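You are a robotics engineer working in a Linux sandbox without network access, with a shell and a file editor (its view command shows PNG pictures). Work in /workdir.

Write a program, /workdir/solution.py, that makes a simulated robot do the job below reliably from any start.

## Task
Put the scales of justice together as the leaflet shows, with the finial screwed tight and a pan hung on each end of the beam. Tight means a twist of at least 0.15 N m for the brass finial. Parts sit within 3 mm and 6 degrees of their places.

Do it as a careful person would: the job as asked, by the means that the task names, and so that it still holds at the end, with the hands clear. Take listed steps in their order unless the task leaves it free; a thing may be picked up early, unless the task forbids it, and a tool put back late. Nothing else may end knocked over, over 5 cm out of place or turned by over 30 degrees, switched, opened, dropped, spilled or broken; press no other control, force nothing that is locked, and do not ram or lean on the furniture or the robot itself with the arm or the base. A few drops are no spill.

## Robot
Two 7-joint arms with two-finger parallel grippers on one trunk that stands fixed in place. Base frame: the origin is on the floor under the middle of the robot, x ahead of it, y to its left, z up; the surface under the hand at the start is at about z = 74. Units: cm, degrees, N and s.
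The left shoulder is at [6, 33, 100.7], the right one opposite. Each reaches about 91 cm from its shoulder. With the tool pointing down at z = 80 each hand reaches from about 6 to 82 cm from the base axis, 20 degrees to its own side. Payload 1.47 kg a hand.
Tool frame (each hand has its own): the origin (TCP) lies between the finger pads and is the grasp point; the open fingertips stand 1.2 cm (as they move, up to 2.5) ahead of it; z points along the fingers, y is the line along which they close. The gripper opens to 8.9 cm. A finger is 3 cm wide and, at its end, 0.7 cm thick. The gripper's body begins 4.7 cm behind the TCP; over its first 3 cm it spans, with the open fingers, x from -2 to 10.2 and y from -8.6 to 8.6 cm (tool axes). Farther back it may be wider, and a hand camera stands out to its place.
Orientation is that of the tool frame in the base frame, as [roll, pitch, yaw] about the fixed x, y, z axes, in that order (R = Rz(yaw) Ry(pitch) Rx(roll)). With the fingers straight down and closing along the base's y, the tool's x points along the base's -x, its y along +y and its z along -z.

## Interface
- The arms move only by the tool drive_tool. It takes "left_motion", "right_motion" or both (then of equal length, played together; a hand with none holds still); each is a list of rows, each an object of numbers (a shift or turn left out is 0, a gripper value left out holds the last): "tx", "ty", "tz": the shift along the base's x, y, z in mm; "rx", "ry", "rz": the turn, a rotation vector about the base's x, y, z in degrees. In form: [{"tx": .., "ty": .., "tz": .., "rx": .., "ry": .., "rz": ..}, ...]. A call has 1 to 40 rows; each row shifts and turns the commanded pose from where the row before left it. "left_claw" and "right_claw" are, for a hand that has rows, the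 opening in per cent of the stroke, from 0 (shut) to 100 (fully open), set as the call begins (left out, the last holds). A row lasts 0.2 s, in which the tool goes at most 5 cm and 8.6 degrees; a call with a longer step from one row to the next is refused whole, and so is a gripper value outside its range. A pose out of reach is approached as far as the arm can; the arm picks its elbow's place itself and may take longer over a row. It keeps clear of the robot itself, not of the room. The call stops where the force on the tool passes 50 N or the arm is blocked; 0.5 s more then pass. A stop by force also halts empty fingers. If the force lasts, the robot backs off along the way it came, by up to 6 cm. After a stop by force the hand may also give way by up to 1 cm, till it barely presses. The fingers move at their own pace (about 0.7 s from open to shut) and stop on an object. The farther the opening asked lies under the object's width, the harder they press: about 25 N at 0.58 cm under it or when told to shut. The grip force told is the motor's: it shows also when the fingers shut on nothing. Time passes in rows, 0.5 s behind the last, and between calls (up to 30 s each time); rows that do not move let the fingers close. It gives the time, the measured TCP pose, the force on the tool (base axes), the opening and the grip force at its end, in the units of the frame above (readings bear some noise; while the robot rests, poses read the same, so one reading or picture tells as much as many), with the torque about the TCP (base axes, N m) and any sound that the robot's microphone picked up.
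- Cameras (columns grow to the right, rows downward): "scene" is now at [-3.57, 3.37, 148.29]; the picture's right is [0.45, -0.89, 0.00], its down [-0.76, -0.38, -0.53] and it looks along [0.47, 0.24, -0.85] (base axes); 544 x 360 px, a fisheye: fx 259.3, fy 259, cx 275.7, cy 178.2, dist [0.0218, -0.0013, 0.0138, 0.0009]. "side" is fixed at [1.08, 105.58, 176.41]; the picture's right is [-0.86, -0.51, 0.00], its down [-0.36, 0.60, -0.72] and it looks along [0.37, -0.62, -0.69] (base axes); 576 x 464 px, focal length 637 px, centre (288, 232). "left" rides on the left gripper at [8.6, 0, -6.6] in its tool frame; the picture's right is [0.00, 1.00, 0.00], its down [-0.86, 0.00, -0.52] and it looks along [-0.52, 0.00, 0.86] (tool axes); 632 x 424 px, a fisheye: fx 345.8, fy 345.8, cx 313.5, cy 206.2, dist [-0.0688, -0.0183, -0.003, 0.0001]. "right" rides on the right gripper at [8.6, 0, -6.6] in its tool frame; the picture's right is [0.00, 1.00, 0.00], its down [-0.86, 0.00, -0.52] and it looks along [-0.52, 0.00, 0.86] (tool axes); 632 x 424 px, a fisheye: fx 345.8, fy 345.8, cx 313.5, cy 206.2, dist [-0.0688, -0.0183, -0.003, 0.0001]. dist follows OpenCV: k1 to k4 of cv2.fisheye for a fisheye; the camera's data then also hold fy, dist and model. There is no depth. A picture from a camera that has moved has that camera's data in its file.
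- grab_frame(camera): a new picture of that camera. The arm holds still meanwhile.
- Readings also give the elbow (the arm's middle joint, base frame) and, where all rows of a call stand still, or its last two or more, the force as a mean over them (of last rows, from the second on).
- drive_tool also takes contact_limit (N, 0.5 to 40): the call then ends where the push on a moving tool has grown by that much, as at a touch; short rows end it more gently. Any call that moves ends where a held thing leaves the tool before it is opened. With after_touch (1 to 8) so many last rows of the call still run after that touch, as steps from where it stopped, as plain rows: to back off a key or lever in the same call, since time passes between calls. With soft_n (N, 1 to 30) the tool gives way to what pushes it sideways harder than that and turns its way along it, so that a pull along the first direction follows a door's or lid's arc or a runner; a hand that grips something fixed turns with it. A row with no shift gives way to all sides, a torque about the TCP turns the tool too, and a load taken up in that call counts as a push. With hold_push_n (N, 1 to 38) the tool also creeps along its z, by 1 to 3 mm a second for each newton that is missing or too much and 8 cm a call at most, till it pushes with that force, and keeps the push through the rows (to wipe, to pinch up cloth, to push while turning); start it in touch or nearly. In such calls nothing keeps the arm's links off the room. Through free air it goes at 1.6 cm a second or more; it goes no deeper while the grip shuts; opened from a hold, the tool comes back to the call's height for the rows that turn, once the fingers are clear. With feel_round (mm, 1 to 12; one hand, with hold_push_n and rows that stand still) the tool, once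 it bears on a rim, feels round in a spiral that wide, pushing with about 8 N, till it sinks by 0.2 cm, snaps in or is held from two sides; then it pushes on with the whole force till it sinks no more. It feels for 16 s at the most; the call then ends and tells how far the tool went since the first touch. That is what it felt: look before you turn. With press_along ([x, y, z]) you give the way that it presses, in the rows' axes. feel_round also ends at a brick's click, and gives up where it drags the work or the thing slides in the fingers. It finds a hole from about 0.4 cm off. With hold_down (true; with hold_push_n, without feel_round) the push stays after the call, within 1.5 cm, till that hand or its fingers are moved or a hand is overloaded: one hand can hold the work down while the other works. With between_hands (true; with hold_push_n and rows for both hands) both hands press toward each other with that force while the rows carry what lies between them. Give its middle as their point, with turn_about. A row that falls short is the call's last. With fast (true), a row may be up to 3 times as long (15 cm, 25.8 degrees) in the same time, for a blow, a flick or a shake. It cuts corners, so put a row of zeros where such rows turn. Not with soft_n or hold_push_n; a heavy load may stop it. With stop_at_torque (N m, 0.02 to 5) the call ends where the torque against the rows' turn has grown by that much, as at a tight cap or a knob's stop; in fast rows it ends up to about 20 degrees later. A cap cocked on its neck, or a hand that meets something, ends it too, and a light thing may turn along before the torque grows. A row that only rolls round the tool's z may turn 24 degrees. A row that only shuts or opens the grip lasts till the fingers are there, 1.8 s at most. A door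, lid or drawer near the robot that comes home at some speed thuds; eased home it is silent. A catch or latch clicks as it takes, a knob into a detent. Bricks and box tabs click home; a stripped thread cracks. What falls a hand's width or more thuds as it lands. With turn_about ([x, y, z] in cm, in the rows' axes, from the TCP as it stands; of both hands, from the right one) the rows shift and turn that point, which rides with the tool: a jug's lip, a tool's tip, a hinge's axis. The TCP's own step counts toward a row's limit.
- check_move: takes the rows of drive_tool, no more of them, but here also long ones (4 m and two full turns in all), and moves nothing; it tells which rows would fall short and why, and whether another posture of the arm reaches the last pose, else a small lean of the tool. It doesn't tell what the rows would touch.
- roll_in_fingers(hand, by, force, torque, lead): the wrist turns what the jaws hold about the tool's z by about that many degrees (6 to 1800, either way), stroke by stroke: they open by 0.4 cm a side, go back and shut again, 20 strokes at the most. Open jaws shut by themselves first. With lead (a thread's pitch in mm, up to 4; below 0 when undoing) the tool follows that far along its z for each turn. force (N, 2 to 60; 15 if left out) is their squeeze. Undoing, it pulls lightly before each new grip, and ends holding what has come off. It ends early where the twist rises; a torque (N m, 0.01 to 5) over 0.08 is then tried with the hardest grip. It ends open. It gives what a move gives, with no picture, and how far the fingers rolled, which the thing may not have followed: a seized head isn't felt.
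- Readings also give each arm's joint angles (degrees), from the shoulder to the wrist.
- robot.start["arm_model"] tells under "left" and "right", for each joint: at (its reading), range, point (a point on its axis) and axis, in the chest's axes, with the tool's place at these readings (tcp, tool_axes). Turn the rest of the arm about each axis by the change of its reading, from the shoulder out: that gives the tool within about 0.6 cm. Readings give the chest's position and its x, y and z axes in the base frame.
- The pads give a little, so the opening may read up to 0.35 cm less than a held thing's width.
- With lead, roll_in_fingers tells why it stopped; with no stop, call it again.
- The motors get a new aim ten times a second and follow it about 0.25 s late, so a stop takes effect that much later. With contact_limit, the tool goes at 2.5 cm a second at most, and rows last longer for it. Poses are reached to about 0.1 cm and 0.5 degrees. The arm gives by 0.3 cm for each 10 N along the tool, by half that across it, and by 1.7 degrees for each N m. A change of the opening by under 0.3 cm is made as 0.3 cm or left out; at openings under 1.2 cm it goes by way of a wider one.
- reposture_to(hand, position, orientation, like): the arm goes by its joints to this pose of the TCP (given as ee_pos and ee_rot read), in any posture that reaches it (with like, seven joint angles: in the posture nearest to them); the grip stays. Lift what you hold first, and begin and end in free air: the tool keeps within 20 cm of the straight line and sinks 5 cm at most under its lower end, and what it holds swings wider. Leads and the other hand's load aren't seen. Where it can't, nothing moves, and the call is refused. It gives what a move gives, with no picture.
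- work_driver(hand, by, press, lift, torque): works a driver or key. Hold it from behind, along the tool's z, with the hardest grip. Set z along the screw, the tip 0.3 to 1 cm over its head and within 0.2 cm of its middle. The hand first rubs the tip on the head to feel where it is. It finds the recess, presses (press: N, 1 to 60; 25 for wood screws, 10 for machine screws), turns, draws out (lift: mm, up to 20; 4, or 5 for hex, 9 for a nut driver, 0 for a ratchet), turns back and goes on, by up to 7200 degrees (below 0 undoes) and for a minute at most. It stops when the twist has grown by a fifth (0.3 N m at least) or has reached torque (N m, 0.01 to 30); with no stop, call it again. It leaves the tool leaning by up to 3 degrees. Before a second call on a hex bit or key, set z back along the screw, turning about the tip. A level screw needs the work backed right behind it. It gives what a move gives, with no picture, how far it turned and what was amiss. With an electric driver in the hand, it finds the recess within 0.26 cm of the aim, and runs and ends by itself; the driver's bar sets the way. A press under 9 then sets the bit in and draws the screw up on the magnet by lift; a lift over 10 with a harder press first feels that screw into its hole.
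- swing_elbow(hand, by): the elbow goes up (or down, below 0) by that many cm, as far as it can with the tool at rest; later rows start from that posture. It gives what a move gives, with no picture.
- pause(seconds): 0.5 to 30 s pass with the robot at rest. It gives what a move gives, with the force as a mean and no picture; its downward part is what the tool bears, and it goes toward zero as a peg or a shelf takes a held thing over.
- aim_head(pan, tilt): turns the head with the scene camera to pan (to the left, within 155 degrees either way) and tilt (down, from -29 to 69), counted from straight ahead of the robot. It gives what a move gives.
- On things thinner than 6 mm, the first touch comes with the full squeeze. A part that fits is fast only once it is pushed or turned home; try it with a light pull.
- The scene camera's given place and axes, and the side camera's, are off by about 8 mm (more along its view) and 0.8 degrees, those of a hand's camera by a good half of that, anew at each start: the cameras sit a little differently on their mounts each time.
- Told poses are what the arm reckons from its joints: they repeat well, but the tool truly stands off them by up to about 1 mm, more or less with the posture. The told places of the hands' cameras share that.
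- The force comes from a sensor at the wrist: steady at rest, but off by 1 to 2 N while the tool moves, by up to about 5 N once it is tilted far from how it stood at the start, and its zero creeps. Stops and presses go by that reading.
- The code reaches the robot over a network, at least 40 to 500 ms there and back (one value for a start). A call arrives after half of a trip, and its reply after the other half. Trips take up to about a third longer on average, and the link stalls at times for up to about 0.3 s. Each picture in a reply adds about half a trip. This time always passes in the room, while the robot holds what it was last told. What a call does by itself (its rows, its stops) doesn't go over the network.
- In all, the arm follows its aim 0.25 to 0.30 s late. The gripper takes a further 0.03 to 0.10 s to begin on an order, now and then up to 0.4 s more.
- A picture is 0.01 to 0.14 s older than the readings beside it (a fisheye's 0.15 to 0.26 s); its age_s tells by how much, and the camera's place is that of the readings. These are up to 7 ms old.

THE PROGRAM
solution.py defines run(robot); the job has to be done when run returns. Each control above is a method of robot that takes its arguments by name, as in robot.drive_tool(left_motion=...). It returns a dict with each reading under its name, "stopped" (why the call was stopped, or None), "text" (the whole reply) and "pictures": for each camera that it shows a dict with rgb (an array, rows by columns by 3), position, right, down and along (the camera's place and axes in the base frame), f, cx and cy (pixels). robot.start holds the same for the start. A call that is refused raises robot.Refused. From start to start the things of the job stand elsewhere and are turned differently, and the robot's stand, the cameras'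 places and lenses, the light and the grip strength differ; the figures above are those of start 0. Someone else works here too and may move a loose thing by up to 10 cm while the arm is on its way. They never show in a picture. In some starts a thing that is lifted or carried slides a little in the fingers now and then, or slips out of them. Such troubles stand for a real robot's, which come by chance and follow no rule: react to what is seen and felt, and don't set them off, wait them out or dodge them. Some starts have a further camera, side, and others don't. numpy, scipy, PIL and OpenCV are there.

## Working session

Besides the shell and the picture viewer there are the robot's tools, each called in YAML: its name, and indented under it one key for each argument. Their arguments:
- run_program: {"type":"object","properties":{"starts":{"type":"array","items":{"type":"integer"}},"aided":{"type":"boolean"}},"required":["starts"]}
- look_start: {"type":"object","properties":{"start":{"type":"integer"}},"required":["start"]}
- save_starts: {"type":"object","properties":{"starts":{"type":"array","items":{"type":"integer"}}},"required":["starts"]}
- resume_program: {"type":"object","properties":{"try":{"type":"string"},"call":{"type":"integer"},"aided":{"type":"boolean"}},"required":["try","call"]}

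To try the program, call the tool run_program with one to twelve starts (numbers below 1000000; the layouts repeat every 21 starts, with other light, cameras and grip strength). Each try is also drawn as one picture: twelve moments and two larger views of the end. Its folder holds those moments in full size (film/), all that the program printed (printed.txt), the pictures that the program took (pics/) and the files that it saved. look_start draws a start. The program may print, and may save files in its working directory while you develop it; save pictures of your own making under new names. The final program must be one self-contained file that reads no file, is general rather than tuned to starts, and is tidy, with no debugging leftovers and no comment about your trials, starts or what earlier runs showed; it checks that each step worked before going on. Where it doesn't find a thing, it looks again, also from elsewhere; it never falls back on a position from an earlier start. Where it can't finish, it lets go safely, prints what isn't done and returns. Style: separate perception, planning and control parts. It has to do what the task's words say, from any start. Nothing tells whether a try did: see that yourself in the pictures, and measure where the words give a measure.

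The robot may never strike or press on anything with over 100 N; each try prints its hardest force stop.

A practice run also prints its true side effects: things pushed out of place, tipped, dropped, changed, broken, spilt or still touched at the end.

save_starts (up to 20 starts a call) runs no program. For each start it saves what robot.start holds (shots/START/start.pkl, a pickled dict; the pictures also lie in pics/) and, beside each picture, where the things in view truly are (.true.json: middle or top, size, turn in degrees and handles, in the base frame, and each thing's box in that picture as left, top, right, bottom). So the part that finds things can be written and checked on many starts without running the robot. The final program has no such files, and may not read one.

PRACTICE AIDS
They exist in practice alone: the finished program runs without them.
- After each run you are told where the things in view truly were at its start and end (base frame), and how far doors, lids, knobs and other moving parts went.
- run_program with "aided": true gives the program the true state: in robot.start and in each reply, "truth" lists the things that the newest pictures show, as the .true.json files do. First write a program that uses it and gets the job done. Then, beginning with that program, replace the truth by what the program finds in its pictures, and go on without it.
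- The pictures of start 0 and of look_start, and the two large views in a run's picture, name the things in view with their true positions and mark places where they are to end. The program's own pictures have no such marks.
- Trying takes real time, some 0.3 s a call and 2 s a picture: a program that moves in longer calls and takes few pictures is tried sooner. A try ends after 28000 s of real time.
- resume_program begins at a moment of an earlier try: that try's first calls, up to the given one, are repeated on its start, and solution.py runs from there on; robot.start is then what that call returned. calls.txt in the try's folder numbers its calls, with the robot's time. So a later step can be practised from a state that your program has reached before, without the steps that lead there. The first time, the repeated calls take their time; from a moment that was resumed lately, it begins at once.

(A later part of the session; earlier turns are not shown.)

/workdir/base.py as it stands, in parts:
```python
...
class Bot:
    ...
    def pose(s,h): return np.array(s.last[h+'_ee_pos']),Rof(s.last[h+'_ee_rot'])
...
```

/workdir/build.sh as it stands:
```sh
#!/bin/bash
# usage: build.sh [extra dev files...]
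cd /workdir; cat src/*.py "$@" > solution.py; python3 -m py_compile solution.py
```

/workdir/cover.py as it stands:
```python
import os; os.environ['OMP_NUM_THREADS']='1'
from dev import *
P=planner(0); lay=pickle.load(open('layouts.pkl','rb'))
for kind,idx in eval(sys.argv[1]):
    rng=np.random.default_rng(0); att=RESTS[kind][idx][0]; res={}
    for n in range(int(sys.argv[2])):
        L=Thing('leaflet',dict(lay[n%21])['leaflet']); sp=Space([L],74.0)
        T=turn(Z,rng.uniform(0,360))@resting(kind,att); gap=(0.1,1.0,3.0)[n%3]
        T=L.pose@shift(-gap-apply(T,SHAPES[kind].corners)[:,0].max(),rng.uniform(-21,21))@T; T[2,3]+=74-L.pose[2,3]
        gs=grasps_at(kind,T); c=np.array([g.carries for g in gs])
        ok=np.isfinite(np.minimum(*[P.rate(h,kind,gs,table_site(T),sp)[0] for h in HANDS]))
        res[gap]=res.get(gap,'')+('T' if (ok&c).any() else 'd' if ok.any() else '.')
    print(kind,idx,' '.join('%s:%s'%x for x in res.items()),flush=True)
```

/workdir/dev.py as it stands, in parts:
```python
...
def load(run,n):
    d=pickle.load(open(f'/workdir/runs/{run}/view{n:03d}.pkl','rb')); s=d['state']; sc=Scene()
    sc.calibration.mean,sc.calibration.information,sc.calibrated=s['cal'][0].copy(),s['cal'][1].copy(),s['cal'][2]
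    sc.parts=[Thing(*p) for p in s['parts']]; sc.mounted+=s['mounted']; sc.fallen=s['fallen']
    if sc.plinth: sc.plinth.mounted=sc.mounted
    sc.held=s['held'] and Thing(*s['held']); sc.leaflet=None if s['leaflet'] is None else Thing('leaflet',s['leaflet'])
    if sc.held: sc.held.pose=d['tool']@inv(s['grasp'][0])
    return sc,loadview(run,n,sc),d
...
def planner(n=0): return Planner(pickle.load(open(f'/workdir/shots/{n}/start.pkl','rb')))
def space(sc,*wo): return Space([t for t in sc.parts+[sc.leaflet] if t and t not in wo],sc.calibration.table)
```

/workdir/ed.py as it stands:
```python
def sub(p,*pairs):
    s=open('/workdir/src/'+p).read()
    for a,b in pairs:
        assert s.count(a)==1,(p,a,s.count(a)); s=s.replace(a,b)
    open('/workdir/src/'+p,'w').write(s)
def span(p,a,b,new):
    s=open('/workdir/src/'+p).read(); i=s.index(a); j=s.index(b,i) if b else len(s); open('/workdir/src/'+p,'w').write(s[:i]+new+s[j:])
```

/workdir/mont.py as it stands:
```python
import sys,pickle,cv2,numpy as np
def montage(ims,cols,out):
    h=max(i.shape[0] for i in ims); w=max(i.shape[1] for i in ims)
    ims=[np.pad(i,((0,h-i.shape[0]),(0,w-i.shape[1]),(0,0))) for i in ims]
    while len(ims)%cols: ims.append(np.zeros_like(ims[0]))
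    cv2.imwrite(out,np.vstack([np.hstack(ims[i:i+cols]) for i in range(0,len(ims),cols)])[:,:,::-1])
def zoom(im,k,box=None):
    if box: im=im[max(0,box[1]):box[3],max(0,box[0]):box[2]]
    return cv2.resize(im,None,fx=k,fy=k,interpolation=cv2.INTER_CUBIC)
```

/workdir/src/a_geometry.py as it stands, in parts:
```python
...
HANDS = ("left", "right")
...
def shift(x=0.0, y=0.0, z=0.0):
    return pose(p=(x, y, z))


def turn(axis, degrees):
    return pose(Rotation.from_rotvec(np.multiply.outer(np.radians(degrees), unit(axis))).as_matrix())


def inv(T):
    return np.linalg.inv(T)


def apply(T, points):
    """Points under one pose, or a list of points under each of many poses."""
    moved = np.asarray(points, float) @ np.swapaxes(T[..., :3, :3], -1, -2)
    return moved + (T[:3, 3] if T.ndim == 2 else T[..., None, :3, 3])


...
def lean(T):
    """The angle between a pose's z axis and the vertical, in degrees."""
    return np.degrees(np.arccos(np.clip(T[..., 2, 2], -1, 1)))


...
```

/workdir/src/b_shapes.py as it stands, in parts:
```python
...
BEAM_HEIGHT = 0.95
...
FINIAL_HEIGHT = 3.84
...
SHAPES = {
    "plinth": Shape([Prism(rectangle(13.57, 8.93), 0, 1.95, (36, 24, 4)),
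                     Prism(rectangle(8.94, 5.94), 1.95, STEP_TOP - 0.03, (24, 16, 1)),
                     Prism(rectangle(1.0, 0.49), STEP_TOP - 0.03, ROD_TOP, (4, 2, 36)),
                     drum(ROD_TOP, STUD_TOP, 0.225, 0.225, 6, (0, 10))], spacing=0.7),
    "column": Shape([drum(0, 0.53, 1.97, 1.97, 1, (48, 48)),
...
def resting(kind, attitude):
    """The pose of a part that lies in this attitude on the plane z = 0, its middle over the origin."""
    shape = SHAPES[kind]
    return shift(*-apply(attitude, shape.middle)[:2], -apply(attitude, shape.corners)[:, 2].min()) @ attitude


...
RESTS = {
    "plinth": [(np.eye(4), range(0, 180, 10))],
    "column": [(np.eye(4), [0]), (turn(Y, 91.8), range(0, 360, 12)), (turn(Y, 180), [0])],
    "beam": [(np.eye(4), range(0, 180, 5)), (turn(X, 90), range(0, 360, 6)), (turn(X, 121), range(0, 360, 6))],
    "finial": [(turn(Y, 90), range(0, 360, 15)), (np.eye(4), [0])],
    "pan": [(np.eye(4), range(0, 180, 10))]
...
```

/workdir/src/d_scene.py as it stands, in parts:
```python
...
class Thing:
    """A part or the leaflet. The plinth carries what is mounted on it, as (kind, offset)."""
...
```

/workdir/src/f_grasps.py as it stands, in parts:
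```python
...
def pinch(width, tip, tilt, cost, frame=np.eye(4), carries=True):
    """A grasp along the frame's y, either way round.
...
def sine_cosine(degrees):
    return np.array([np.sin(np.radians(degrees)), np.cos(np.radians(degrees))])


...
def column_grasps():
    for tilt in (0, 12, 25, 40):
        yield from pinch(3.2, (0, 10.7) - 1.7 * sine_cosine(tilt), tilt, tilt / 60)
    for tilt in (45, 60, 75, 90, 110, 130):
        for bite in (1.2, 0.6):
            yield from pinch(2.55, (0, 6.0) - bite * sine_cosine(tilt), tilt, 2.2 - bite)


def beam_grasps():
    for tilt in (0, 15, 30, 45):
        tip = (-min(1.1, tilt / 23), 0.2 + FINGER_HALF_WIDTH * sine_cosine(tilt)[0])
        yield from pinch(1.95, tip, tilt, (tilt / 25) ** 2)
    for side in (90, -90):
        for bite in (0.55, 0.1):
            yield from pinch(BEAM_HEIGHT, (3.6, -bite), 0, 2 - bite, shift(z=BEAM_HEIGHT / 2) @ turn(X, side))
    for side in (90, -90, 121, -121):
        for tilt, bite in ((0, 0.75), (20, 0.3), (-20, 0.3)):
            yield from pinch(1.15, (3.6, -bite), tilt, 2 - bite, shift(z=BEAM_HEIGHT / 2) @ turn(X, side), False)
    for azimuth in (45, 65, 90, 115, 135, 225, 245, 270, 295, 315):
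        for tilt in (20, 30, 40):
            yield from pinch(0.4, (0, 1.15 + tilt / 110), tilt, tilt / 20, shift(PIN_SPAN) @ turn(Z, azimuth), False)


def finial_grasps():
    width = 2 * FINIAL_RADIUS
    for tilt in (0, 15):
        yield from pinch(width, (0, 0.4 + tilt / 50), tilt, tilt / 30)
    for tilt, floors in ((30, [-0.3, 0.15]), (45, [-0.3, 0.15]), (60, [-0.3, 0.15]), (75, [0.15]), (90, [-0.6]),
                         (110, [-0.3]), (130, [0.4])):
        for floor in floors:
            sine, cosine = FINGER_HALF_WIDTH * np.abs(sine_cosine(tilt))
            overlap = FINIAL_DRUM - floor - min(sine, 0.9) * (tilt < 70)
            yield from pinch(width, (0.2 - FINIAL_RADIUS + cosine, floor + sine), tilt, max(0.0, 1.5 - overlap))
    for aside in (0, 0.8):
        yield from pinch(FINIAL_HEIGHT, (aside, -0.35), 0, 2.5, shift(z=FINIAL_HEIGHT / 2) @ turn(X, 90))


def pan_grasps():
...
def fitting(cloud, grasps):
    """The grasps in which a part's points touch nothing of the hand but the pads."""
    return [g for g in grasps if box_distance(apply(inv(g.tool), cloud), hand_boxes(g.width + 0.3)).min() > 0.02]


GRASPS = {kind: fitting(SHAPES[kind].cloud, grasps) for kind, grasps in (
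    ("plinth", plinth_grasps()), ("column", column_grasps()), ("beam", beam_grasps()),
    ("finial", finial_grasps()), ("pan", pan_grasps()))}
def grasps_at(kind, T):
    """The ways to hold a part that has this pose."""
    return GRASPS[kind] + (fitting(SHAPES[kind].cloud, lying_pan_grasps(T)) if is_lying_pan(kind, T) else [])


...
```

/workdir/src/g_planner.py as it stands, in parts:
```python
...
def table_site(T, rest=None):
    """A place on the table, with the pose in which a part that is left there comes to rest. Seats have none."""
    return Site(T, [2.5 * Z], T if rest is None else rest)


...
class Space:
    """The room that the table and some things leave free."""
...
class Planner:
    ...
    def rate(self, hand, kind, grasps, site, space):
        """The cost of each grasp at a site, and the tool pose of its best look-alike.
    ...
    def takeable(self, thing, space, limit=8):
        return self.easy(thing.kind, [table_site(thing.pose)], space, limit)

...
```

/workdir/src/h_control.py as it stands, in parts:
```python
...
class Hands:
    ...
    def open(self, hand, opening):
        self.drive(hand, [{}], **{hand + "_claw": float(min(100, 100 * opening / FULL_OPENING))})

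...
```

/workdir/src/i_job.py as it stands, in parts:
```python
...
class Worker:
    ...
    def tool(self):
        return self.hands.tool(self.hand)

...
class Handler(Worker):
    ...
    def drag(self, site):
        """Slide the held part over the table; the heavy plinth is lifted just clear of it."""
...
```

```bash
cd /workdir && cat src/a_geometry.py src/b_shapes.py
```

```text
"""Put the scales of justice together: column, beam, finial and two pans.

Perception fits known shapes to the hand cameras' pictures, planning chooses
grasps and clear paths for both arms, and control carries them out and checks
each step by touch and by sight.  Lengths are in cm; poses are 4 x 4 matrices.
"""

from collections import Counter, namedtuple

import cv2
import numpy as np
from scipy.ndimage import map_coordinates, uniform_filter
from scipy.sparse.csgraph import dijkstra
from scipy.spatial import cKDTree
from scipy.spatial.transform import Rotation

HANDS = ("left", "right")


class Trouble(Exception):
    """A step did not go as planned."""


class Surprise(Trouble):
    """A thing is no longer where it was."""


class Blocked(Trouble):
    """No way leads to a pose."""


# ---------------------------------------------------------------------------
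# Geometry
# ---------------------------------------------------------------------------

X, Y, Z = np.eye(3)


def unit(v):
    v = np.asarray(v, float)
    return v / (np.linalg.norm(v, axis=-1, keepdims=True) + 1e-12)


def pose(R=np.eye(3), p=(0, 0, 0)):
    T = np.zeros(np.broadcast_shapes(np.shape(R)[:-2], np.shape(p)[:-1]) + (4, 4))
    T[..., :3, :3], T[..., :3, 3], T[..., 3, 3] = R, p, 1
    return T


def shift(x=0.0, y=0.0, z=0.0):
    return pose(p=(x, y, z))


def turn(axis, degrees):
    return pose(Rotation.from_rotvec(np.multiply.outer(np.radians(degrees), unit(axis))).as_matrix())


def inv(T):
    return np.linalg.inv(T)


def apply(T, points):
    """Points under one pose, or a list of points under each of many poses."""
    moved = np.asarray(points, float) @ np.swapaxes(T[..., :3, :3], -1, -2)
    return moved + (T[:3, 3] if T.ndim == 2 else T[..., None, :3, 3])


def twist(v):
    """The pose for a shift (cm) and a rotation vector (rad)."""
    return pose(Rotation.from_rotvec(v[..., 3:]).as_matrix(), v[..., :3])


def rotation_vector(start, end):
    """The turn from one pose to another about the base's axes, in degrees."""
    return Rotation.from_matrix(end[:3, :3] @ start[:3, :3].T).as_rotvec(degrees=True)


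def apart(a, b):
    """The distance (cm) and the angle (degrees) between two poses."""
    return np.linalg.norm(a[:3, 3] - b[:3, 3]), np.linalg.norm(rotation_vector(a, b))


def between(a, b, shares):
    """Poses on the straight way from a to b."""
    turns = Rotation.from_rotvec(np.multiply.outer(shares, rotation_vector(a, b)), degrees=True).as_matrix()
    return pose(turns @ a[:3, :3], a[:3, 3] + np.multiply.outer(shares, b[:3, 3] - a[:3, 3]))


def line(a, b, step=1.5):
    """Closely spaced poses from a to b, without a itself."""
    distance, angle = apart(a, b)
    return between(a, b, np.linspace(0, 1, 2 + int(max(distance / step, angle / 6)))[1:])


def lean(T):
    """The angle between a pose's z axis and the vertical, in degrees."""
    return np.degrees(np.arccos(np.clip(T[..., 2, 2], -1, 1)))


def heading(T):
    return np.degrees(np.arctan2(T[1, 0], T[0, 0]))


def hand_down(position, azimuth=0.0, tilt=0.0):
    """A tool pointing down, its camera towards the azimuth, its fingers tilted that way."""
    return shift(*position) @ turn(Z, azimuth) @ turn(Y, -tilt) @ turn(X, 180)


# ---------------------------------------------------------------------------
# Shapes of the parts (each has its origin in the middle of its underside)
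# ---------------------------------------------------------------------------

STEP_TOP = 3.0           # upper step of the plinth
ROD_TOP = 14.85          # shoulder between the flat rod and its threaded stud
FINIAL_SEAT = 14.95      # where the finial is tight on the beam
THREAD_TOP = 15.45       # where the finial comes to rest before it is screwed
STUD_TOP = 16.4
COLUMN_HEIGHT = 11.0
BEAM_HEIGHT = 0.95
PIN_SPAN = 8.5           # from the middle of the beam to a pin
PIN_TOP = 2.5
BOSS_BOTTOM, BOSS_TOP = 7.5, 8.6
FINIAL_DRUM = 1.7
FINIAL_RADIUS = 1.225
FINIAL_HEIGHT = 3.84


def circle(count):
    angle = np.arange(count) * 2 * np.pi / max(count, 1)
    return np.c_[np.cos(angle), np.sin(angle), np.zeros(count)]


def segment(a, b, count):
    """Sample points on a straight edge and its direction at each."""
    a, b = np.array(a, float), np.array(b, float)
    steps = (np.arange(count)[:, None] + 1) / (count + 1)
    return a + steps * (b - a), np.tile(unit(b - a), (count, 1))


def joined(edges):
    return np.vstack([points for points, _ in edges]), np.vstack([directions for _, directions in edges])


def rectangle(length, width):
    return np.array([(-1, -1), (1, -1), (1, 1), (-1, 1)]) * (length / 2, width / 2)


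class Prism:
    """A convex prism along a frame's z; samples are per long, short and upright edge."""

    def __init__(self, outline, low, high, samples=(0, 0, 0), frame=np.eye(4)):
        outline = np.array(outline, float)
        following = np.roll(outline, -1, axis=0)
        side = unit(following - outline)
        normals = np.c_[side[:, 1], -side[:, 0], np.zeros(len(side))]
        self.normals = np.vstack([normals, Z, -Z]) @ frame[:3, :3].T
        self.offsets = np.r_[(normals[:, :2] * outline).sum(1), high, -low] + self.normals @ frame[:3, 3]
        self.corners = apply(frame, [(*p, z) for z in (low, high) for p in outline])
        edges = []
        for i, (a, b) in enumerate(zip(outline, following)):
            edges += [segment((*a, z), (*b, z), samples[i % 2]) for z in (low, high)]
            edges.append(segment((*a, low), (*a, high), samples[2]))
        points, directions = joined(edges)
        self.edges = apply(frame, points), directions @ frame[:3, :3].T

    def contour(self, eye):
        return self.edges


class Cone:
    """A cone frustum; samples are per side line, rims per end circle."""

    def __init__(self, a, b, radius_a, radius_b, samples=0, rims=(0, 0)):
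        self.a, self.b = np.array(a, float), np.array(b, float)
        self.radii, self.samples = (radius_a, radius_b), samples
        w = unit(self.b - self.a)
        u = unit(np.cross(w, X if abs(w[0]) < 0.9 else Y))
        self.axes = np.array([u, np.cross(w, u), w])
        self.slope = (radius_b - radius_a) / np.linalg.norm(self.b - self.a)
        spokes = circle(16) @ self.axes
        normals = unit(spokes - self.slope * w)
        self.normals = np.vstack([normals, w, -w])
        self.offsets = np.r_[(normals * (self.a + 0.98 * radius_a * spokes)).sum(1), w @ self.b, -w @ self.a]
        self.corners = np.vstack([self.a + radius_a * spokes, self.b + radius_b * spokes])
        rings = [circle(count) @ self.axes for count in rims]
        self.rims = (np.vstack([self.a + radius_a * rings[0], self.b + radius_b * rings[1]]),
                     np.cross(w, np.vstack(rings)))

    def contour(self, eye):
        x, y, h = self.axes @ (eye - self.a)
        cosine = (self.radii[0] + self.slope * h) / (np.hypot(x, y) + 1e-9)
        edges = [self.rims]
        if abs(cosine) < 0.95:
            for angle in np.arctan2(y, x) + np.array([1, -1]) * np.arccos(cosine):
                spoke = np.cos(angle) * self.axes[0] + np.sin(angle) * self.axes[1]
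                edges.append(segment(self.a + self.radii[0] * spoke, self.b + self.radii[1] * spoke, self.samples))
        return joined(edges)


def drum(low, high, radius_low, radius_high, samples=0, rims=(0, 0), x=0.0):
    return Cone((x, 0, low), (x, 0, high), radius_low, radius_high, samples, rims)


def round_hole(radius, z, count):
    return radius * circle(count) + z * Z, np.cross(Z, circle(count))


def slot_hole(length, width, z):
    corners = rectangle(length, width)
    return joined([segment((*corners[i], z), (*corners[(i + 1) % 4], z), (8, 4)[i % 2]) for i in range(4)])


def surface(solid, spacing):
    """Points spread over the sides and both ends of a solid."""
    def spread(a, b):
        return np.linspace(a, b, 2 + int(np.linalg.norm(b - a, axis=-1).max() / spacing))

    rings = [spread(ring, np.roll(ring, -1, axis=0)) for ring in solid.corners.reshape(2, -1, 3)]
    count = min(len(ring) for ring in rings)
    low, high = (np.linspace(ring[0], ring[-1], count).reshape(-1, 3) for ring in rings)
    sheets = [spread(low, high)] + [spread(ring, ring * 0 + ring.mean(0)) for ring in (low, high)]
    return np.vstack([sheet.reshape(-1, 3) for sheet in sheets])


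class Shape:
    """A union of convex solids, with the outlines of the holes in them."""

    def __init__(self, solids, holes=(), spacing=None):
        self.solids, self.holes = solids, list(holes)
        self.corners = np.vstack([solid.corners for solid in solids])
        self.splits = np.cumsum([len(solid.corners) for solid in solids])[:-1]
        self.middle = (self.corners.min(0) + self.corners.max(0)) / 2
        if spacing:
            points = np.vstack([self.corners] + [surface(solid, spacing) for solid in solids])
            self.cloud = points[np.unique(np.round(points / spacing), axis=0, return_index=True)[1]]

    def contour(self, eye):
        return joined([solid.contour(eye) for solid in self.solids] + self.holes)

    def hides(self, eye, points):
        """Which points the shape covers, seen from the eye."""
        hidden = np.zeros(len(points), bool)
        for solid in self.solids:
            rate = (points - eye) @ solid.normals.T
            rate[np.abs(rate) < 1e-9] = 1e-9
            crossing = (solid.offsets - 0.01 - solid.normals @ eye) / rate
            enter = np.where(rate < 0, crossing, 0).max(1)
            leave = np.where(rate > 0, crossing, 1).min(1)
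            hidden |= enter < np.minimum(leave, 1)
        return hidden


def beam_half(side):
    x = side * PIN_SPAN
    arm = side * np.array([(1.45, -0.65), (8.3, -0.38), (8.3, 0.38), (1.45, 0.65)])
    return [Prism(arm, 0.04, BEAM_HEIGHT - 0.04, (20, 0, 0)),
            drum(0.04, BEAM_HEIGHT - 0.04, 0.61, 0.61, 2, (20, 20), x),
            drum(BEAM_HEIGHT - 0.04, 2.1, 0.2, 0.2, 5, x=x),
            drum(2.1, PIN_TOP, 0.2, 0.08, 1, (0, 4), x)]


LEAFLET_WIDTH, LEAFLET_DEPTH, LEAFLET_HEIGHT = 42.2, 15.0, 26.5

SHAPES = {
    "plinth": Shape([Prism(rectangle(13.57, 8.93), 0, 1.95, (36, 24, 4)),
                     Prism(rectangle(8.94, 5.94), 1.95, STEP_TOP - 0.03, (24, 16, 1)),
                     Prism(rectangle(1.0, 0.49), STEP_TOP - 0.03, ROD_TOP, (4, 2, 36)),
                     drum(ROD_TOP, STUD_TOP, 0.225, 0.225, 6, (0, 10))], spacing=0.7),
    "column": Shape([drum(0, 0.53, 1.97, 1.97, 1, (48, 48)),
                     drum(0.53, 1.2, 1.97, 1.27, 2),
                     drum(1.2, 8.9, 1.275, 1.275, 24),
                     drum(8.9, 9.5, 1.15, 1.15, 1),
                     drum(9.5, 10.43, 1.15, 1.645, 2),
                     drum(10.43, COLUMN_HEIGHT, 1.645, 1.645, 2, (48, 48))],
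                    [round_hole(0.57, COLUMN_HEIGHT, 20), round_hole(0.57, 0, 20)], spacing=0.6),
    "beam": Shape([Prism(rectangle(2.92, 1.95), 0.02, BEAM_HEIGHT - 0.02, (10, 7, 2))] + beam_half(1) + beam_half(-1),
                  [slot_hole(1.02, 0.52, BEAM_HEIGHT - 0.02), slot_hole(1.02, 0.52, 0.02)], spacing=0.45),
    "finial": Shape([drum(0, FINIAL_DRUM, FINIAL_RADIUS, FINIAL_RADIUS, 10, (40, 40)),
                     drum(FINIAL_DRUM, 2.05, FINIAL_RADIUS, 0.55, 2),
                     drum(2.05, 2.74, 0.55, 0.9, 3),
                     drum(2.74, 3.4, 0.9, 0.51, 3, (30, 0)),
                     drum(3.4, FINIAL_HEIGHT, 0.51, 0.05, 2)],
                    [round_hole(0.26, 0, 10)], spacing=0.5),
    "pan": Shape([drum(0, 0.84, 2.4, 3.4, 0, (0, 80)),
                  drum(BOSS_BOTTOM, BOSS_TOP, 1.09, 1.09, 4, (36, 36))]
                 + [Cone((0, side * 3.23, 0.84), (0, side * 1.09, 7.9), 0.118, 0.118, 20) for side in (1, -1)],
                 [round_hole(0.29, BOSS_TOP, 14)], spacing=0.5),
    # The leaflet leans on a stand behind its lower edge, which lies along y.
    "leaflet": Shape([Prism([(0, 0), (LEAFLET_DEPTH + 4, 0), (LEAFLET_DEPTH + 0.5, LEAFLET_HEIGHT),
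                             (LEAFLET_DEPTH, LEAFLET_HEIGHT)], -LEAFLET_WIDTH / 2, LEAFLET_WIDTH / 2,
                            frame=turn(X, 90))], spacing=2.5),
}
ROUND = ("column", "finial")


def symmetries(kind):
    """The turns about its own axis that leave a part as it is."""
    return turn(Z, np.arange(0, 360, 15 if kind in ROUND else 180))


def resting(kind, attitude):
    """The pose of a part that lies in this attitude on the plane z = 0, its middle over the origin."""
    shape = SHAPES[kind]
    return shift(*-apply(attitude, shape.middle)[:2], -apply(attitude, shape.corners)[:, 2].min()) @ attitude


# How each part can rest on the table, with the headings that look different.
RESTS = {
    "plinth": [(np.eye(4), range(0, 180, 10))],
    "column": [(np.eye(4), [0]), (turn(Y, 91.8), range(0, 360, 12)), (turn(Y, 180), [0])],
    "beam": [(np.eye(4), range(0, 180, 5)), (turn(X, 90), range(0, 360, 6)), (turn(X, 121), range(0, 360, 6))],
    "finial": [(turn(Y, 90), range(0, 360, 15)), (np.eye(4), [0])],
    "pan": [(np.eye(4), range(0, 180, 10))]
    + [(turn(Y, 106.6) @ turn(Z, roll), range(0, 360, 15)) for roll in (0, 45, 90, 135)],
}

FINGER_HALF_WIDTH = 1.55
FULL_OPENING = 8.9
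CAMERA_BOX = ((3.0, 10.5), (-2.3, 2.3), (-11.5, -5.2))


def fingertip(opening):
    """How far the fingertips stand ahead of the TCP; they swing on links."""
    return -2.97 + np.sqrt(5.47 ** 2 - (opening - 1.9) ** 2 / 4)


def hand_boxes(opening):
    """The hand in its tool frame as x, y and z spans; the first four boxes are the fingers' ends."""
    tip, gap = fingertip(opening), opening / 2
    wide = (-FINGER_HALF_WIDTH, FINGER_HALF_WIDTH)
    fingers = [(wide, (gap, gap + 0.65), (tip - 3.9, tip)),
               ((-0.85, 0.85), (gap + 0.6, gap + 1.35), (tip - 3.9, tip - 0.6)),
               (wide, (gap, gap + 2.2), (-4.7, tip - 3.8)),
               ((-0.8, 0.8), (gap + 2, 5.6 + 0.36 * opening), (-8.0, tip - 4.8))]
    body = [((-3.0, 3.3), (-5.3, 5.3), (-8.0, -4.7)),
            ((-3.8, 3.8), (-5.3, 5.3), (-16.0, -8.0)),
            ((-5.9, -3.0), (-1.9, 1.9), (-12.2, -7.7)),
            ((-4.5, 4.5), (-4.5, 4.5), (-26.0, -16.0))]
    return np.sort([(x, side * np.array(y), z) for x, y, z in fingers for side in (1, -1)] + body)


def hand_shape(opening, margin):
    return Shape([Prism([(x0, y0), (x1, y0), (x1, y1), (x0, y1)], z0, z1)
                  for (x0, x1), (y0, y1), (z0, z1) in hand_boxes(opening) + (-margin, margin)])
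```

```bash
cd /workdir && cp src/f_grasps.py /tmp/f_grasps.bak && cat > t.py <<'E'
import os; os.environ['OMP_NUM_THREADS']='1'
from dev import *
P=planner(0); lay=pickle.load(open('layouts.pkl','rb'))
# which candidate grasps rescue poses that have none at present
def cands(kind):
    if kind=='column':
        for z,w in ((0.3,3.94),(2.8,2.55),(4,2.55),(7.3,2.55),(10.7,3.29)):
            for tilt in (30,45,60,75,90,105,120,135,150):
                for bite in (0.6,):
                    yield (z,tilt,bite),pinch(w,(0,z)-bite*sine_cosine(tilt),tilt,2,carries=False)
    if kind=='finial':
        for tilt in (20,35,50,65,115,130,145,160):
            for bite in (0.2,0.6):
                yield ('drum',tilt,bite),pinch(2.45,(0,0.85)-bite*sine_cosine(tilt),tilt,2,carries=False)
                yield ('knob',tilt,bite),pinch(1.8,(0,2.75)-bite*sine_cosine(tilt),tilt,2,carries=False)
        for tilt in (20,40,-20,-40):
            for aside in (0,):
                yield ('ends',tilt),pinch(FINIAL_HEIGHT,(aside,-0.2),tilt,2.5,shift(z=FINIAL_HEIGHT/2)@turn(X,90),False)
    if kind=='beam':
        for side in (90,-90,121,-121,105,-105,75,-75):
            for x in (3.6,6.0):
                for tilt,bite in ((0,0.3),(20,0.0),(-20,0.0),(35,-0.3),(-35,-0.3)):
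                    yield (side,x,tilt),pinch(0.95 if abs(side)<100 else 1.15,(x,-bite),tilt,2,shift(z=BEAM_HEIGHT/2)@turn(X,side),False)
for kind,idx in eval(sys.argv[1]):
    rng=np.random.default_rng(0); att=RESTS[kind][idx][0]; fails=[]
    C=[(k,fitting(SHAPES[kind].cloud,g)) for k,g in cands(kind)]; C=[(k,g) for k,g in C if g]
    for n in range(int(sys.argv[2])):
        L=Thing('leaflet',dict(lay[n%21])['leaflet']); sp=Space([L],74.0)
        T=turn(Z,rng.uniform(0,360))@resting(kind,att); gap=(0.1,1.0,3.0)[n%3]
        T=L.pose@shift(-gap-apply(T,SHAPES[kind].corners)[:,0].max(),rng.uniform(-21,21))@T; T[2,3]+=74-L.pose[2,3]
        gs=grasps_at(kind,T)
        ok=np.isfinite(np.minimum(*[P.rate(h,kind,gs,table_site(T),sp)[0] for h in HANDS]))
        if ok.any(): continue
        gs=[g for k,G in C for g in G]; keys=[k for k,G in C for g in G]
        ok=np.isfinite(np.minimum(*[P.rate(h,kind,gs,table_site(T),sp)[0] for h in HANDS]))
        rel=inv(L.pose)@T
        print(kind,idx,n,gap,apply(T,SHAPES[kind].middle).round(1),'axis z',rel[:2,2].round(2),'x',rel[:2,0].round(2),sorted({k for k,o in zip(keys,ok) if o},key=str),flush=True)
E
(python3 t.py "[('column',1),('finial',0)]" 120 > /tmp/a.txt 2>&1 &) ; python3 t.py "[('beam',1),('beam',2)]" 90; sleep 5; cat /tmp/a.txt
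```

```text
beam 1 0 0.1 [80.7  5.1 75. ] axis z [-0.76  0.65] x [-0.65 -0.76] [(-90, 3.6, 35), (-90, 6.0, 35)]
beam 1 5 3.0 [78.6 -6.4 75. ] axis z [-0.92 -0.4 ] x [ 0.4  -0.92] [(-75, 3.6, 0), (-75, 6.0, 0), (75, 3.6, 0), (75, 6.0, 0), (90, 3.6, 35), (90, 6.0, 35)]
beam 1 6 0.1 [82.8 -2.9 75. ] axis z [-0.78 -0.62] x [ 0.62 -0.78] [(90, 3.6, 35), (90, 6.0, 20), (90, 6.0, 35)]
beam 1 7 1.0 [81.1 16.9 75. ] axis z [-0.99  0.13] x [-0.13 -0.99] [(-75, 3.6, 0), (-75, 6.0, 0), (75, 3.6, 0), (75, 6.0, 0)]
beam 1 11 3.0 [79.5 12.3 75. ] axis z [-0.88  0.48] x [-0.48 -0.88] [(-75, 3.6, 0), (-75, 6.0, 0), (-90, 6.0, 35), (75, 3.6, 0), (75, 6.0, 0)]
beam 1 14 3.0 [77.  16.9 75. ] axis z [-0.92  0.39] x [-0.39 -0.92] [(-75, 3.6, 0), (-75, 6.0, 0), (-90, 6.0, 35), (75, 3.6, 0), (75, 6.0, 0)]
beam 1 15 0.1 [82.   2.3 75. ] axis z [-0.93  0.38] x [-0.38 -0.93] []
beam 1 21 0.1 [78.8  7.6 75. ] axis z [-0.56  0.83] x [-0.83 -0.56] [(-75, 3.6, 0), (-75, 6.0, 0), (-90, 3.6, 35), (-90, 6.0, 20), (-90, 6.0, 35)]
beam 1 23 3.0 [79.7 34.2 75. ] axis z [ 0.99 -0.14] x [0.14 0.99] [(-105, 3.6, 0), (-105, 6.0, 0), (105, 3.6, 0), (105, 6.0, 0)]
beam 1 25 1.0 [83.  17.5 75. ] axis z [-0.97 -0.23] x [ 0.23 -0.97] [(75, 3.6, 0), (75, 6.0, 0), (90, 3.6, 35), (90, 6.0, 35)]
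beam 1 27 0.1 [83.7  2.  75. ] axis z [0.86 0.52] x [-0.52  0.86] [(-90, 3.6, 35), (-90, 6.0, 20), (-90, 6.0, 35)]
beam 1 29 3.0 [88.7 -5.3 75. ] axis z [ 0.99 -0.12] x [0.12 0.99] []
beam 1 33 0.1 [79.2 26.2 75. ] axis z [ 0.95 -0.31] x [0.31 0.95] [(-105, 3.6, 0), (-105, 6.0, 0), (105, 3.6, 0), (105, 6.0, 0)]
beam 1 34 1.0 [82.6 -5.4 75. ] axis z [0.75 0.66] x [-0.66  0.75] [(-90, 3.6, 35), (-90, 6.0, 20), (-90, 6.0, 35)]
beam 1 40 1.0 [82.3 17.9 75. ] axis z [-1.   -0.05] x [ 0.05 -1.  ] [(75, 3.6, 0), (75, 6.0, 0)]
beam 1 43 1.0 [79.6 30.1 75. ] axis z [-0.97  0.24] x [-0.24 -0.97] [(-75, 3.6, 0), (-75, 6.0, 0), (75, 3.6, 0), (75, 6.0, 0)]
beam 1 52 1.0 [85.7  1.2 75. ] axis z [0.99 0.1 ] x [-0.1   0.99] []
beam 1 56 3.0 [80.1 -9.6 75. ] axis z [-0.98  0.19] x [-0.19 -0.98] [(-75, 3.6, 0), (-75, 6.0, 0)]
beam 1 57 0.1 [84.2  7.8 75. ] axis z [-1.   -0.05] x [ 0.05 -1.  ] []
beam 1 62 3.0 [80.3  7.2 75. ] axis z [1.   0.06] x [-0.06  1.  ] [(-105, 3.6, 0), (-105, 6.0, 0)]
beam 1 71 3.0 [84.3 -1.8 75. ] axis z [-0.82 -0.58] x [ 0.58 -0.82] [(90, 3.6, 35), (90, 6.0, 35)]
beam 1 79 1.0 [ 83.1 -11.2  75. ] axis z [-0.75 -0.66] x [ 0.66 -0.75] [(75, 6.0, 0), (90, 3.6, 35), (90, 6.0, 35)]
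beam 1 82 1.0 [81.3 10.  75. ] axis z [-0.99 -0.16] x [ 0.16 -0.99] [(75, 6.0, 0)]
beam 1 83 3.0 [79.7 33.3 75. ] axis z [0.99 0.12] x [-0.12  0.99] [(-105, 3.6, 0), (-105, 6.0, 0), (105, 3.6, 0), (105, 6.0, 0)]
beam 2 23 3.0 [79.8 34.2 74.7] axis z [ 0.85 -0.12] x [0.14 0.99] []
beam 2 27 0.1 [83.8  2.  74.7] axis z [0.73 0.44] x [-0.52  0.86] [(-121, 3.6, 35), (-121, 6.0, 20), (-121, 6.0, 35)]
beam 2 29 3.0 [88.9 -5.2 74.7] axis z [ 0.85 -0.1 ] x [0.12 0.99] []
beam 2 33 0.1 [79.3 26.2 74.7] axis z [ 0.81 -0.27] x [0.31 0.95] []
beam 2 34 1.0 [82.7 -5.4 74.7] axis z [0.64 0.57] x [-0.66  0.75] [(-121, 3.6, 35), (-121, 6.0, 20), (-121, 6.0, 35)]
beam 2 52 1.0 [85.9  1.2 74.7] axis z [0.85 0.09] x [-0.1   0.99] []
beam 2 62 3.0 [80.4  7.2 74.7] axis z [0.86 0.05] x [-0.06  1.  ] []
beam 2 71 3.0 [84.4 -1.8 74.7] axis z [-0.7 -0.5] x [ 0.58 -0.82] [(121, 3.6, 35), (121, 6.0, 35)]
beam 2 83 3.0 [79.8 33.3 74.7] axis z [0.85 0.11] x [-0.12  0.99] []
column 1 0 0.1 [82.4  5.5 75.8] axis z [-0.65 -0.76] x [0.02 0.02] [(10.7, 45, 0.6), (10.7, 60, 0.6), (2.8, 90, 0.6), (7.3, 45, 0.6)]
column 1 6 0.1 [84.7 -2.8 75.8] axis z [ 0.62 -0.78] x [-0.02  0.02] [(0.3, 120, 0.6), (0.3, 135, 0.6), (0.3, 150, 0.6), (4, 135, 0.6)]
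column 1 15 0.1 [82.6  2.4 75.8] axis z [-0.38 -0.93] x [0.01 0.03] [(2.8, 90, 0.6)]
column 1 29 3.0 [88.7 -5.3 75.8] axis z [0.12 0.99] x [-0.   -0.03] []
column 1 52 1.0 [85.3  1.2 75.8] axis z [-0.1   0.99] x [ 0.   -0.03] []
column 1 57 0.1 [83.9  7.8 75.8] axis z [ 0.05 -1.  ] x [-0.    0.03] [(0.3, 105, 0.6), (2.8, 90, 0.6)]
column 1 71 3.0 [86.1 -1.6 75.8] axis z [ 0.58 -0.81] x [-0.02  0.03] [(0.3, 135, 0.6), (0.3, 150, 0.6)]
column 1 79 1.0 [ 85.1 -10.8  75.8] axis z [ 0.66 -0.75] x [-0.02  0.02] [(0.3, 105, 0.6), (0.3, 135, 0.6), (0.3, 150, 0.6), (2.8, 90, 0.6)]
column 1 92 3.0 [87.4 -0.5 75.8] axis z [-0.22 -0.97] x [0.01 0.03] []
column 1 95 3.0 [82.   7.4 75.8] axis z [0.34 0.94] x [-0.01 -0.03] [(2.8, 90, 0.6)]
column 1 100 1.0 [84.7 -5.4 75.8] axis z [-0.42  0.91] x [ 0.01 -0.03] [(10.7, 45, 0.6)]
column 1 105 0.1 [82.6 10.6 75.8] axis z [0.44 0.9 ] x [-0.01 -0.03] [(2.8, 90, 0.6)]
column 1 115 1.0 [85.  -2.2 75.8] axis z [-0.24 -0.97] x [0.01 0.03] []
finial 0 0 0.1 [85.3  6.1 75.2] axis z [-0.65 -0.76] x [-0. -0.] [('ends', -20), ('ends', -40), ('ends', 20)]
finial 0 6 0.1 [88.1 -2.6 75.2] axis z [ 0.62 -0.78] x [ 0. -0.] []
finial 0 12 0.1 [84.4  3.3 75.2] axis z [-0.75 -0.66] x [-0. -0.] [('ends', -20), ('ends', -40), ('ends', 20)]
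finial 0 15 0.1 [84.7  2.6 75.2] axis z [-0.38 -0.93] x [-0. -0.] [('ends', -20), ('ends', -40), ('ends', 20)]
finial 0 27 0.1 [87.1  2.2 75.2] axis z [-0.52  0.86] x [-0.  0.] []
finial 0 29 3.0 [89.8 -5.1 75.2] axis z [0.12 0.99] x [0. 0.] []
finial 0 50 3.0 [88.1  2.3 75.2] axis z [-0.99  0.13] x [-0.  0.] []
finial 0 57 0.1 [84.6  7.9 75.2] axis z [ 0.05 -1.  ] x [ 0. -0.] [('ends', -20), ('ends', -40), ('ends', 20)]
finial 0 58 1.0 [88.1 -9.9 75.2] axis z [ 0.9  -0.43] x [ 0. -0.] [('drum', 130, 0.2)]
finial 0 71 3.0 [89.3 -1.3 75.2] axis z [ 0.58 -0.82] x [ 0. -0.] []
finial 0 79 1.0 [ 88.5 -10.1  75.2] axis z [ 0.66 -0.75] x [ 0. -0.] []
finial 0 90 0.1 [87.6  6.3 75.2] axis z [ 0.64 -0.77] x [ 0. -0.] []
finial 0 92 3.0 [88.9 -0.4 75.2] axis z [-0.22 -0.98] x [-0. -0.] []
finial 0 94 1.0 [85.4  2.8 75.2] axis z [-0.93 -0.38] x [-0. -0.] [('knob', 50, 0.2)]
finial 0 111 0.1 [87.6 -1.1 75.2] axis z [0.9  0.45] x [0. 0.] []
finial 0 113 3.0 [88.6 -0.6 75.2] axis z [-1.    0.02] x [-0.  0.] []
finial 0 115 1.0 [86.6 -2.  75.2] axis z [-0.24 -0.97] x [-0. -0.] []
finial 0 117 0.1 [83.8 11.5 75.2] axis z [0.83 0.55] x [0. 0.] []
```

```bash
cd /workdir && python3 - <<'E'
from ed import *
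sub('f_grasps.py',
('''            yield from pinch(2.55, (0, 6.0) - bite * sine_cosine(tilt), tilt, 2.2 - bite)
''','''            yield from pinch(2.55, (0, 6.0) - bite * sine_cosine(tilt), tilt, 2.2 - bite)
    for width, height, tilts in ((2.55, 2.8, [90]), (2.55, 4.0, [110, 135]), (2.55, 7.3, [45, 70]),
                                 (3.94, 0.3, [105, 135, 150]), (3.29, 10.7, [45, 60])):
        for tilt in tilts:
            yield from pinch(width, (0, height) - 0.6 * sine_cosine(tilt), tilt, width, carries=False)
'''),
('''    for side in (90, -90, 121, -121):
        for tilt, bite in ((0, 0.75), (20, 0.3), (-20, 0.3)):
            yield from pinch(1.15, (3.6, -bite), tilt, 2 - bite, shift(z=BEAM_HEIGHT / 2) @ turn(X, side), False)
''','''    for side in (75, -75, 90, -90, 105, -105, 121, -121):
        for tilt, bite in ((0, 0.75), (0, 0.3), (20, 0.3), (-20, 0.3), (35, -0.3), (-35, -0.3)):
            yield from pinch(1.15, (3.6, -bite), tilt, 2 - bite, shift(z=BEAM_HEIGHT / 2) @ turn(X, side), False)
'''),
('''        yield from pinch(FINIAL_HEIGHT, (aside, -0.35), 0, 2.5, shift(z=FINIAL_HEIGHT / 2) @ turn(X, 90))
''','''        yield from pinch(FINIAL_HEIGHT, (aside, -0.35), 0, 2.5, shift(z=FINIAL_HEIGHT / 2) @ turn(X, 90))
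    yield from pinch(FINIAL_HEIGHT, (0, -0.15), 0, 3, shift(z=FINIAL_HEIGHT / 2) @ turn(X, 90), False)
'''))
E
cat > t2.py <<'E'
import os; os.environ['OMP_NUM_THREADS']='1'
from dev import *
print({k:len(v) for k,v in GRASPS.items()})
sc,v,d=load('027_start63',13); P=planner(0)
col=[p for p in sc.parts if p.kind=='column'][0]; print(col.pose[:3,3],lean(col.pose))
sp=space(sc,col); t=time.time()
m=P.drag(col,sp,lambda moved:P.takeable(moved,sp,2.5)); print(time.time()-t)
print(m and (m.cost,m.hand,m.grasp.width,m.tool[:3,3],180-lean(m.tool),m.site.pose[:3,3]))
E
python3 t2.py; (python3 cover.py "[('column',1),('finial',0)]" 90 > /tmp/a.txt &); python3 cover.py "[('beam',1),('beam',2)]" 90; sleep 3; cat /tmp/a.txt
```

```text
{'plinth': 112, 'column': 52, 'beam': 156, 'finial': 30, 'pan': 188}
beam 1 0.1:dTddd.TdTdTdTTTTdTT.ddddTddTTT 1.0:TTddTdTTdTdddddTT.ddTddTdTd.TT 3.0:dddddTTdd.dTTTTTdTdddTddTdTddT
beam 2 0.1:TTTdTTTTddd.TTdTdTdTdTTdTdTTTT 1.0:TTTdTdTdTdddTTTTT.TTTddTddTTdT 3.0:TTTTTTT.T.dTTTdTdTTT.TTdddd.dT
column 1 0.1:dTdTTdTTTTTTTTTTTTTdTTTTTTTTTT 1.0:TTTTTTTTTTTTTTTTT.TTTTTTTTdTTT 3.0:TTTTTTTTT.TTTTTTTTTTTTTdTTTTTT
finial 0 0.1:dT.T..TTT.TTTTTTTTT.TTTTTTTTTT 1.0:TTTTTTTTTTTTTTTTTTT.TTTTTT.TTT 3.0:TTTTTTTTT.TTTTTT.TTTTTT.TTTTTTTraceback (most recent call last):
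  File "/workdir/t2.py", line 5, in <module>
    col=[p for p in sc.parts if p.kind=='column'][0]; print(col.pose[:3,3],lean(col.pose))
        ~~~~~~~~~~~~~~~~~~~~~~~~~~~~~~~~~~~~~~~~~^^^
IndexError: list index out of range
```

```bash
cd /workdir && ls runs/027_start63 | head -40; tail -30 runs/027_start63/printed.txt | cut -c1-200; cat > t2.py <<'E'
import os; os.environ['OMP_NUM_THREADS']='1'
from dev import *
sc,v,d=load('027_start63',13); P=planner(0)
print([(p.kind,p.pose[:3,3]) for p in sc.parts])
T=shift(78.65,35.08,0)@turn(Z,-134.3+180)@turn(Y,91.8)
T[2,3]+=74-apply(T,SHAPES['column'].corners)[:,2].min()
print(apply(T,SHAPES['column'].middle))
col=Thing('column',T)
sp=space(sc); t=time.time()
m=P.drag(col,sp,lambda moved:P.takeable(moved,sp,2.5)); print(time.time()-t)
print(m and (m.cost,m.hand,m.grasp.width,m.tool[:3,3],180-lean(m.tool),m.site.pose[:3,3]))
E
python3 t2.py
```

```text
calls.txt
film
film.png
out.txt
pics
printed.txt
solution.py
view001.pkl
view002.pkl
view003.pkl
view004.pkl
view005.pkl
view006.pkl
view007.pkl
view008.pkl
view009.pkl
view010.pkl
view011.pkl
view012.pkl
view013.pkl
column DROP | column is out of reach | column is out of reach | column is out of reach | column is out of reach | column is out of reach | column is out of reach | column is out of reach | column is o
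VERDICT FAIL [37.39 92.  ]
[('plinth', array([66.922, 18.463, 73.981])), ('pan', array([54.628, -1.961, 73.981])), ('pan', array([59.612, 63.228, 73.981])), ('beam', array([46.649, 16.677, 73.961])), ('finial', array([65.512, 36.268, 75.206]))]
[82.489 39.014 75.817]
0.11929488182067871
(np.float64(4.319783704555137), 'left', 3.94, array([78.248, 35.313, 77.677]), np.float64(19.83359016716784), array([75.65, 35.08, 75.99]))
```

```bash
cd /workdir && ./build.sh log.py && (timeout 560 python3 mock.py "range(0,6)" "seed=5,drops=3,moves=2" > /tmp/m1.txt 2>&1 &) ; cd /workdir; timeout 560 python3 mock.py "range(6,12)" "seed=5,drops=3,moves=2" > /tmp/m2.txt 2>&1; sleep 10; cut -c1-260 /tmp/m1.txt /tmp/m2.txt
```

```text
0 {'seed': 5, 'drops': 3, 'moves': 2} 167s picks 14 | FALLS pan [54.   7.3 76.3] lean 107 | the pan has left the fingers | MOVED pan [68.4 61.5 78.3] | the pan has moved | MOVED pan [75.6 56.1 78.3] | the pan has moved | FALLS pan [59.4 31.6 76.3] lean 107 | t
1 {'seed': 5, 'drops': 3, 'moves': 2} 40s picks 9 | MOVED finial [58.  -4.2 75.2] | the finial has moved | MOVED finial [ 61.2 -12.6  75.2] | the finial has moved | The scales are put together.
2 {'seed': 5, 'drops': 3, 'moves': 2} 46s picks 12 | MOVED column [71.8 48.7 79.5] | the column has moved | FALLS beam [ 66.5 -15.3  74.7] lean 121 | the beam has left the fingers | MOVED beam [71.3 -7.8 74.7] | the beam has moved | FALLS beam [73.6 -5.1 74.7]
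3 {'seed': 5, 'drops': 3, 'moves': 2} 63s picks 13 | FALLS column [71.3 12.3 79.5] lean 180 | the column has left the fingers | FALLS beam [58.2  0.  75.2] lean 0 | the beam has left the fingers | MOVED finial [58.4 -7.1 75.2] | the finial has moved | MOVED fi
4 {'seed': 5, 'drops': 3, 'moves': 2} 30s picks 7 | MOVED column [80.6 32.4 79.5] | the column has moved | The scales are put together.
6 {'seed': 5, 'drops': 3, 'moves': 2} 34s picks 7 | FALLS finial [53.7 11.6 75.9] lean 0 | the finial has left the fingers | The scales are put together.
7 {'seed': 5, 'drops': 3, 'moves': 2} 32s picks 11 | MOVED plinth [69.3 10.7 82.2] | the plinth has moved | MOVED beam [50.7 12.3 75.2] | the beam has moved | FALLS finial [72.5 38.1 75.9] lean 0 | the finial has left the fingers | FALLS finial [74.2 33.8 75.2
8 {'seed': 5, 'drops': 3, 'moves': 2} 43s picks 8 | FALLS column [81.7 15.7 79.5] lean 180 | the column has left the fingers | FALLS column [49.3  8.2 79.5] lean 0 | the column has left the fingers | The scales are put together.
9 {'seed': 5, 'drops': 3, 'moves': 2} 89s picks 11 | FALLS finial [37.7 22.5 75.2] lean 90 | the finial has left the fingers | SHORT creep straight [55.   6.9 93.9] [  17.    3.   12.  127.  170.   10. -172.] 30.4 | the left hand stayed 1.5 cm and 0 degrees sh
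10 {'seed': 5, 'drops': 3, 'moves': 2} 112s picks 13 | MOVED beam [64.5 -9.6 75.2] | the beam has moved | MOVED beam [73.5 -8.9 75.2] | the beam has moved | FALLS beam [70.5 -1.  74.7] lean 121 | the beam has left the fingers | FALLS pan [68.9 39.2 76.3] lean 
11 {'seed': 5, 'drops': 3, 'moves': 2} 44s picks 9 | MOVED beam [ 72.5 -18.2  75.2] | the beam has moved | MOVED beam [ 59.  -11.7  75.2] | the beam has moved | The scales are put together.
```

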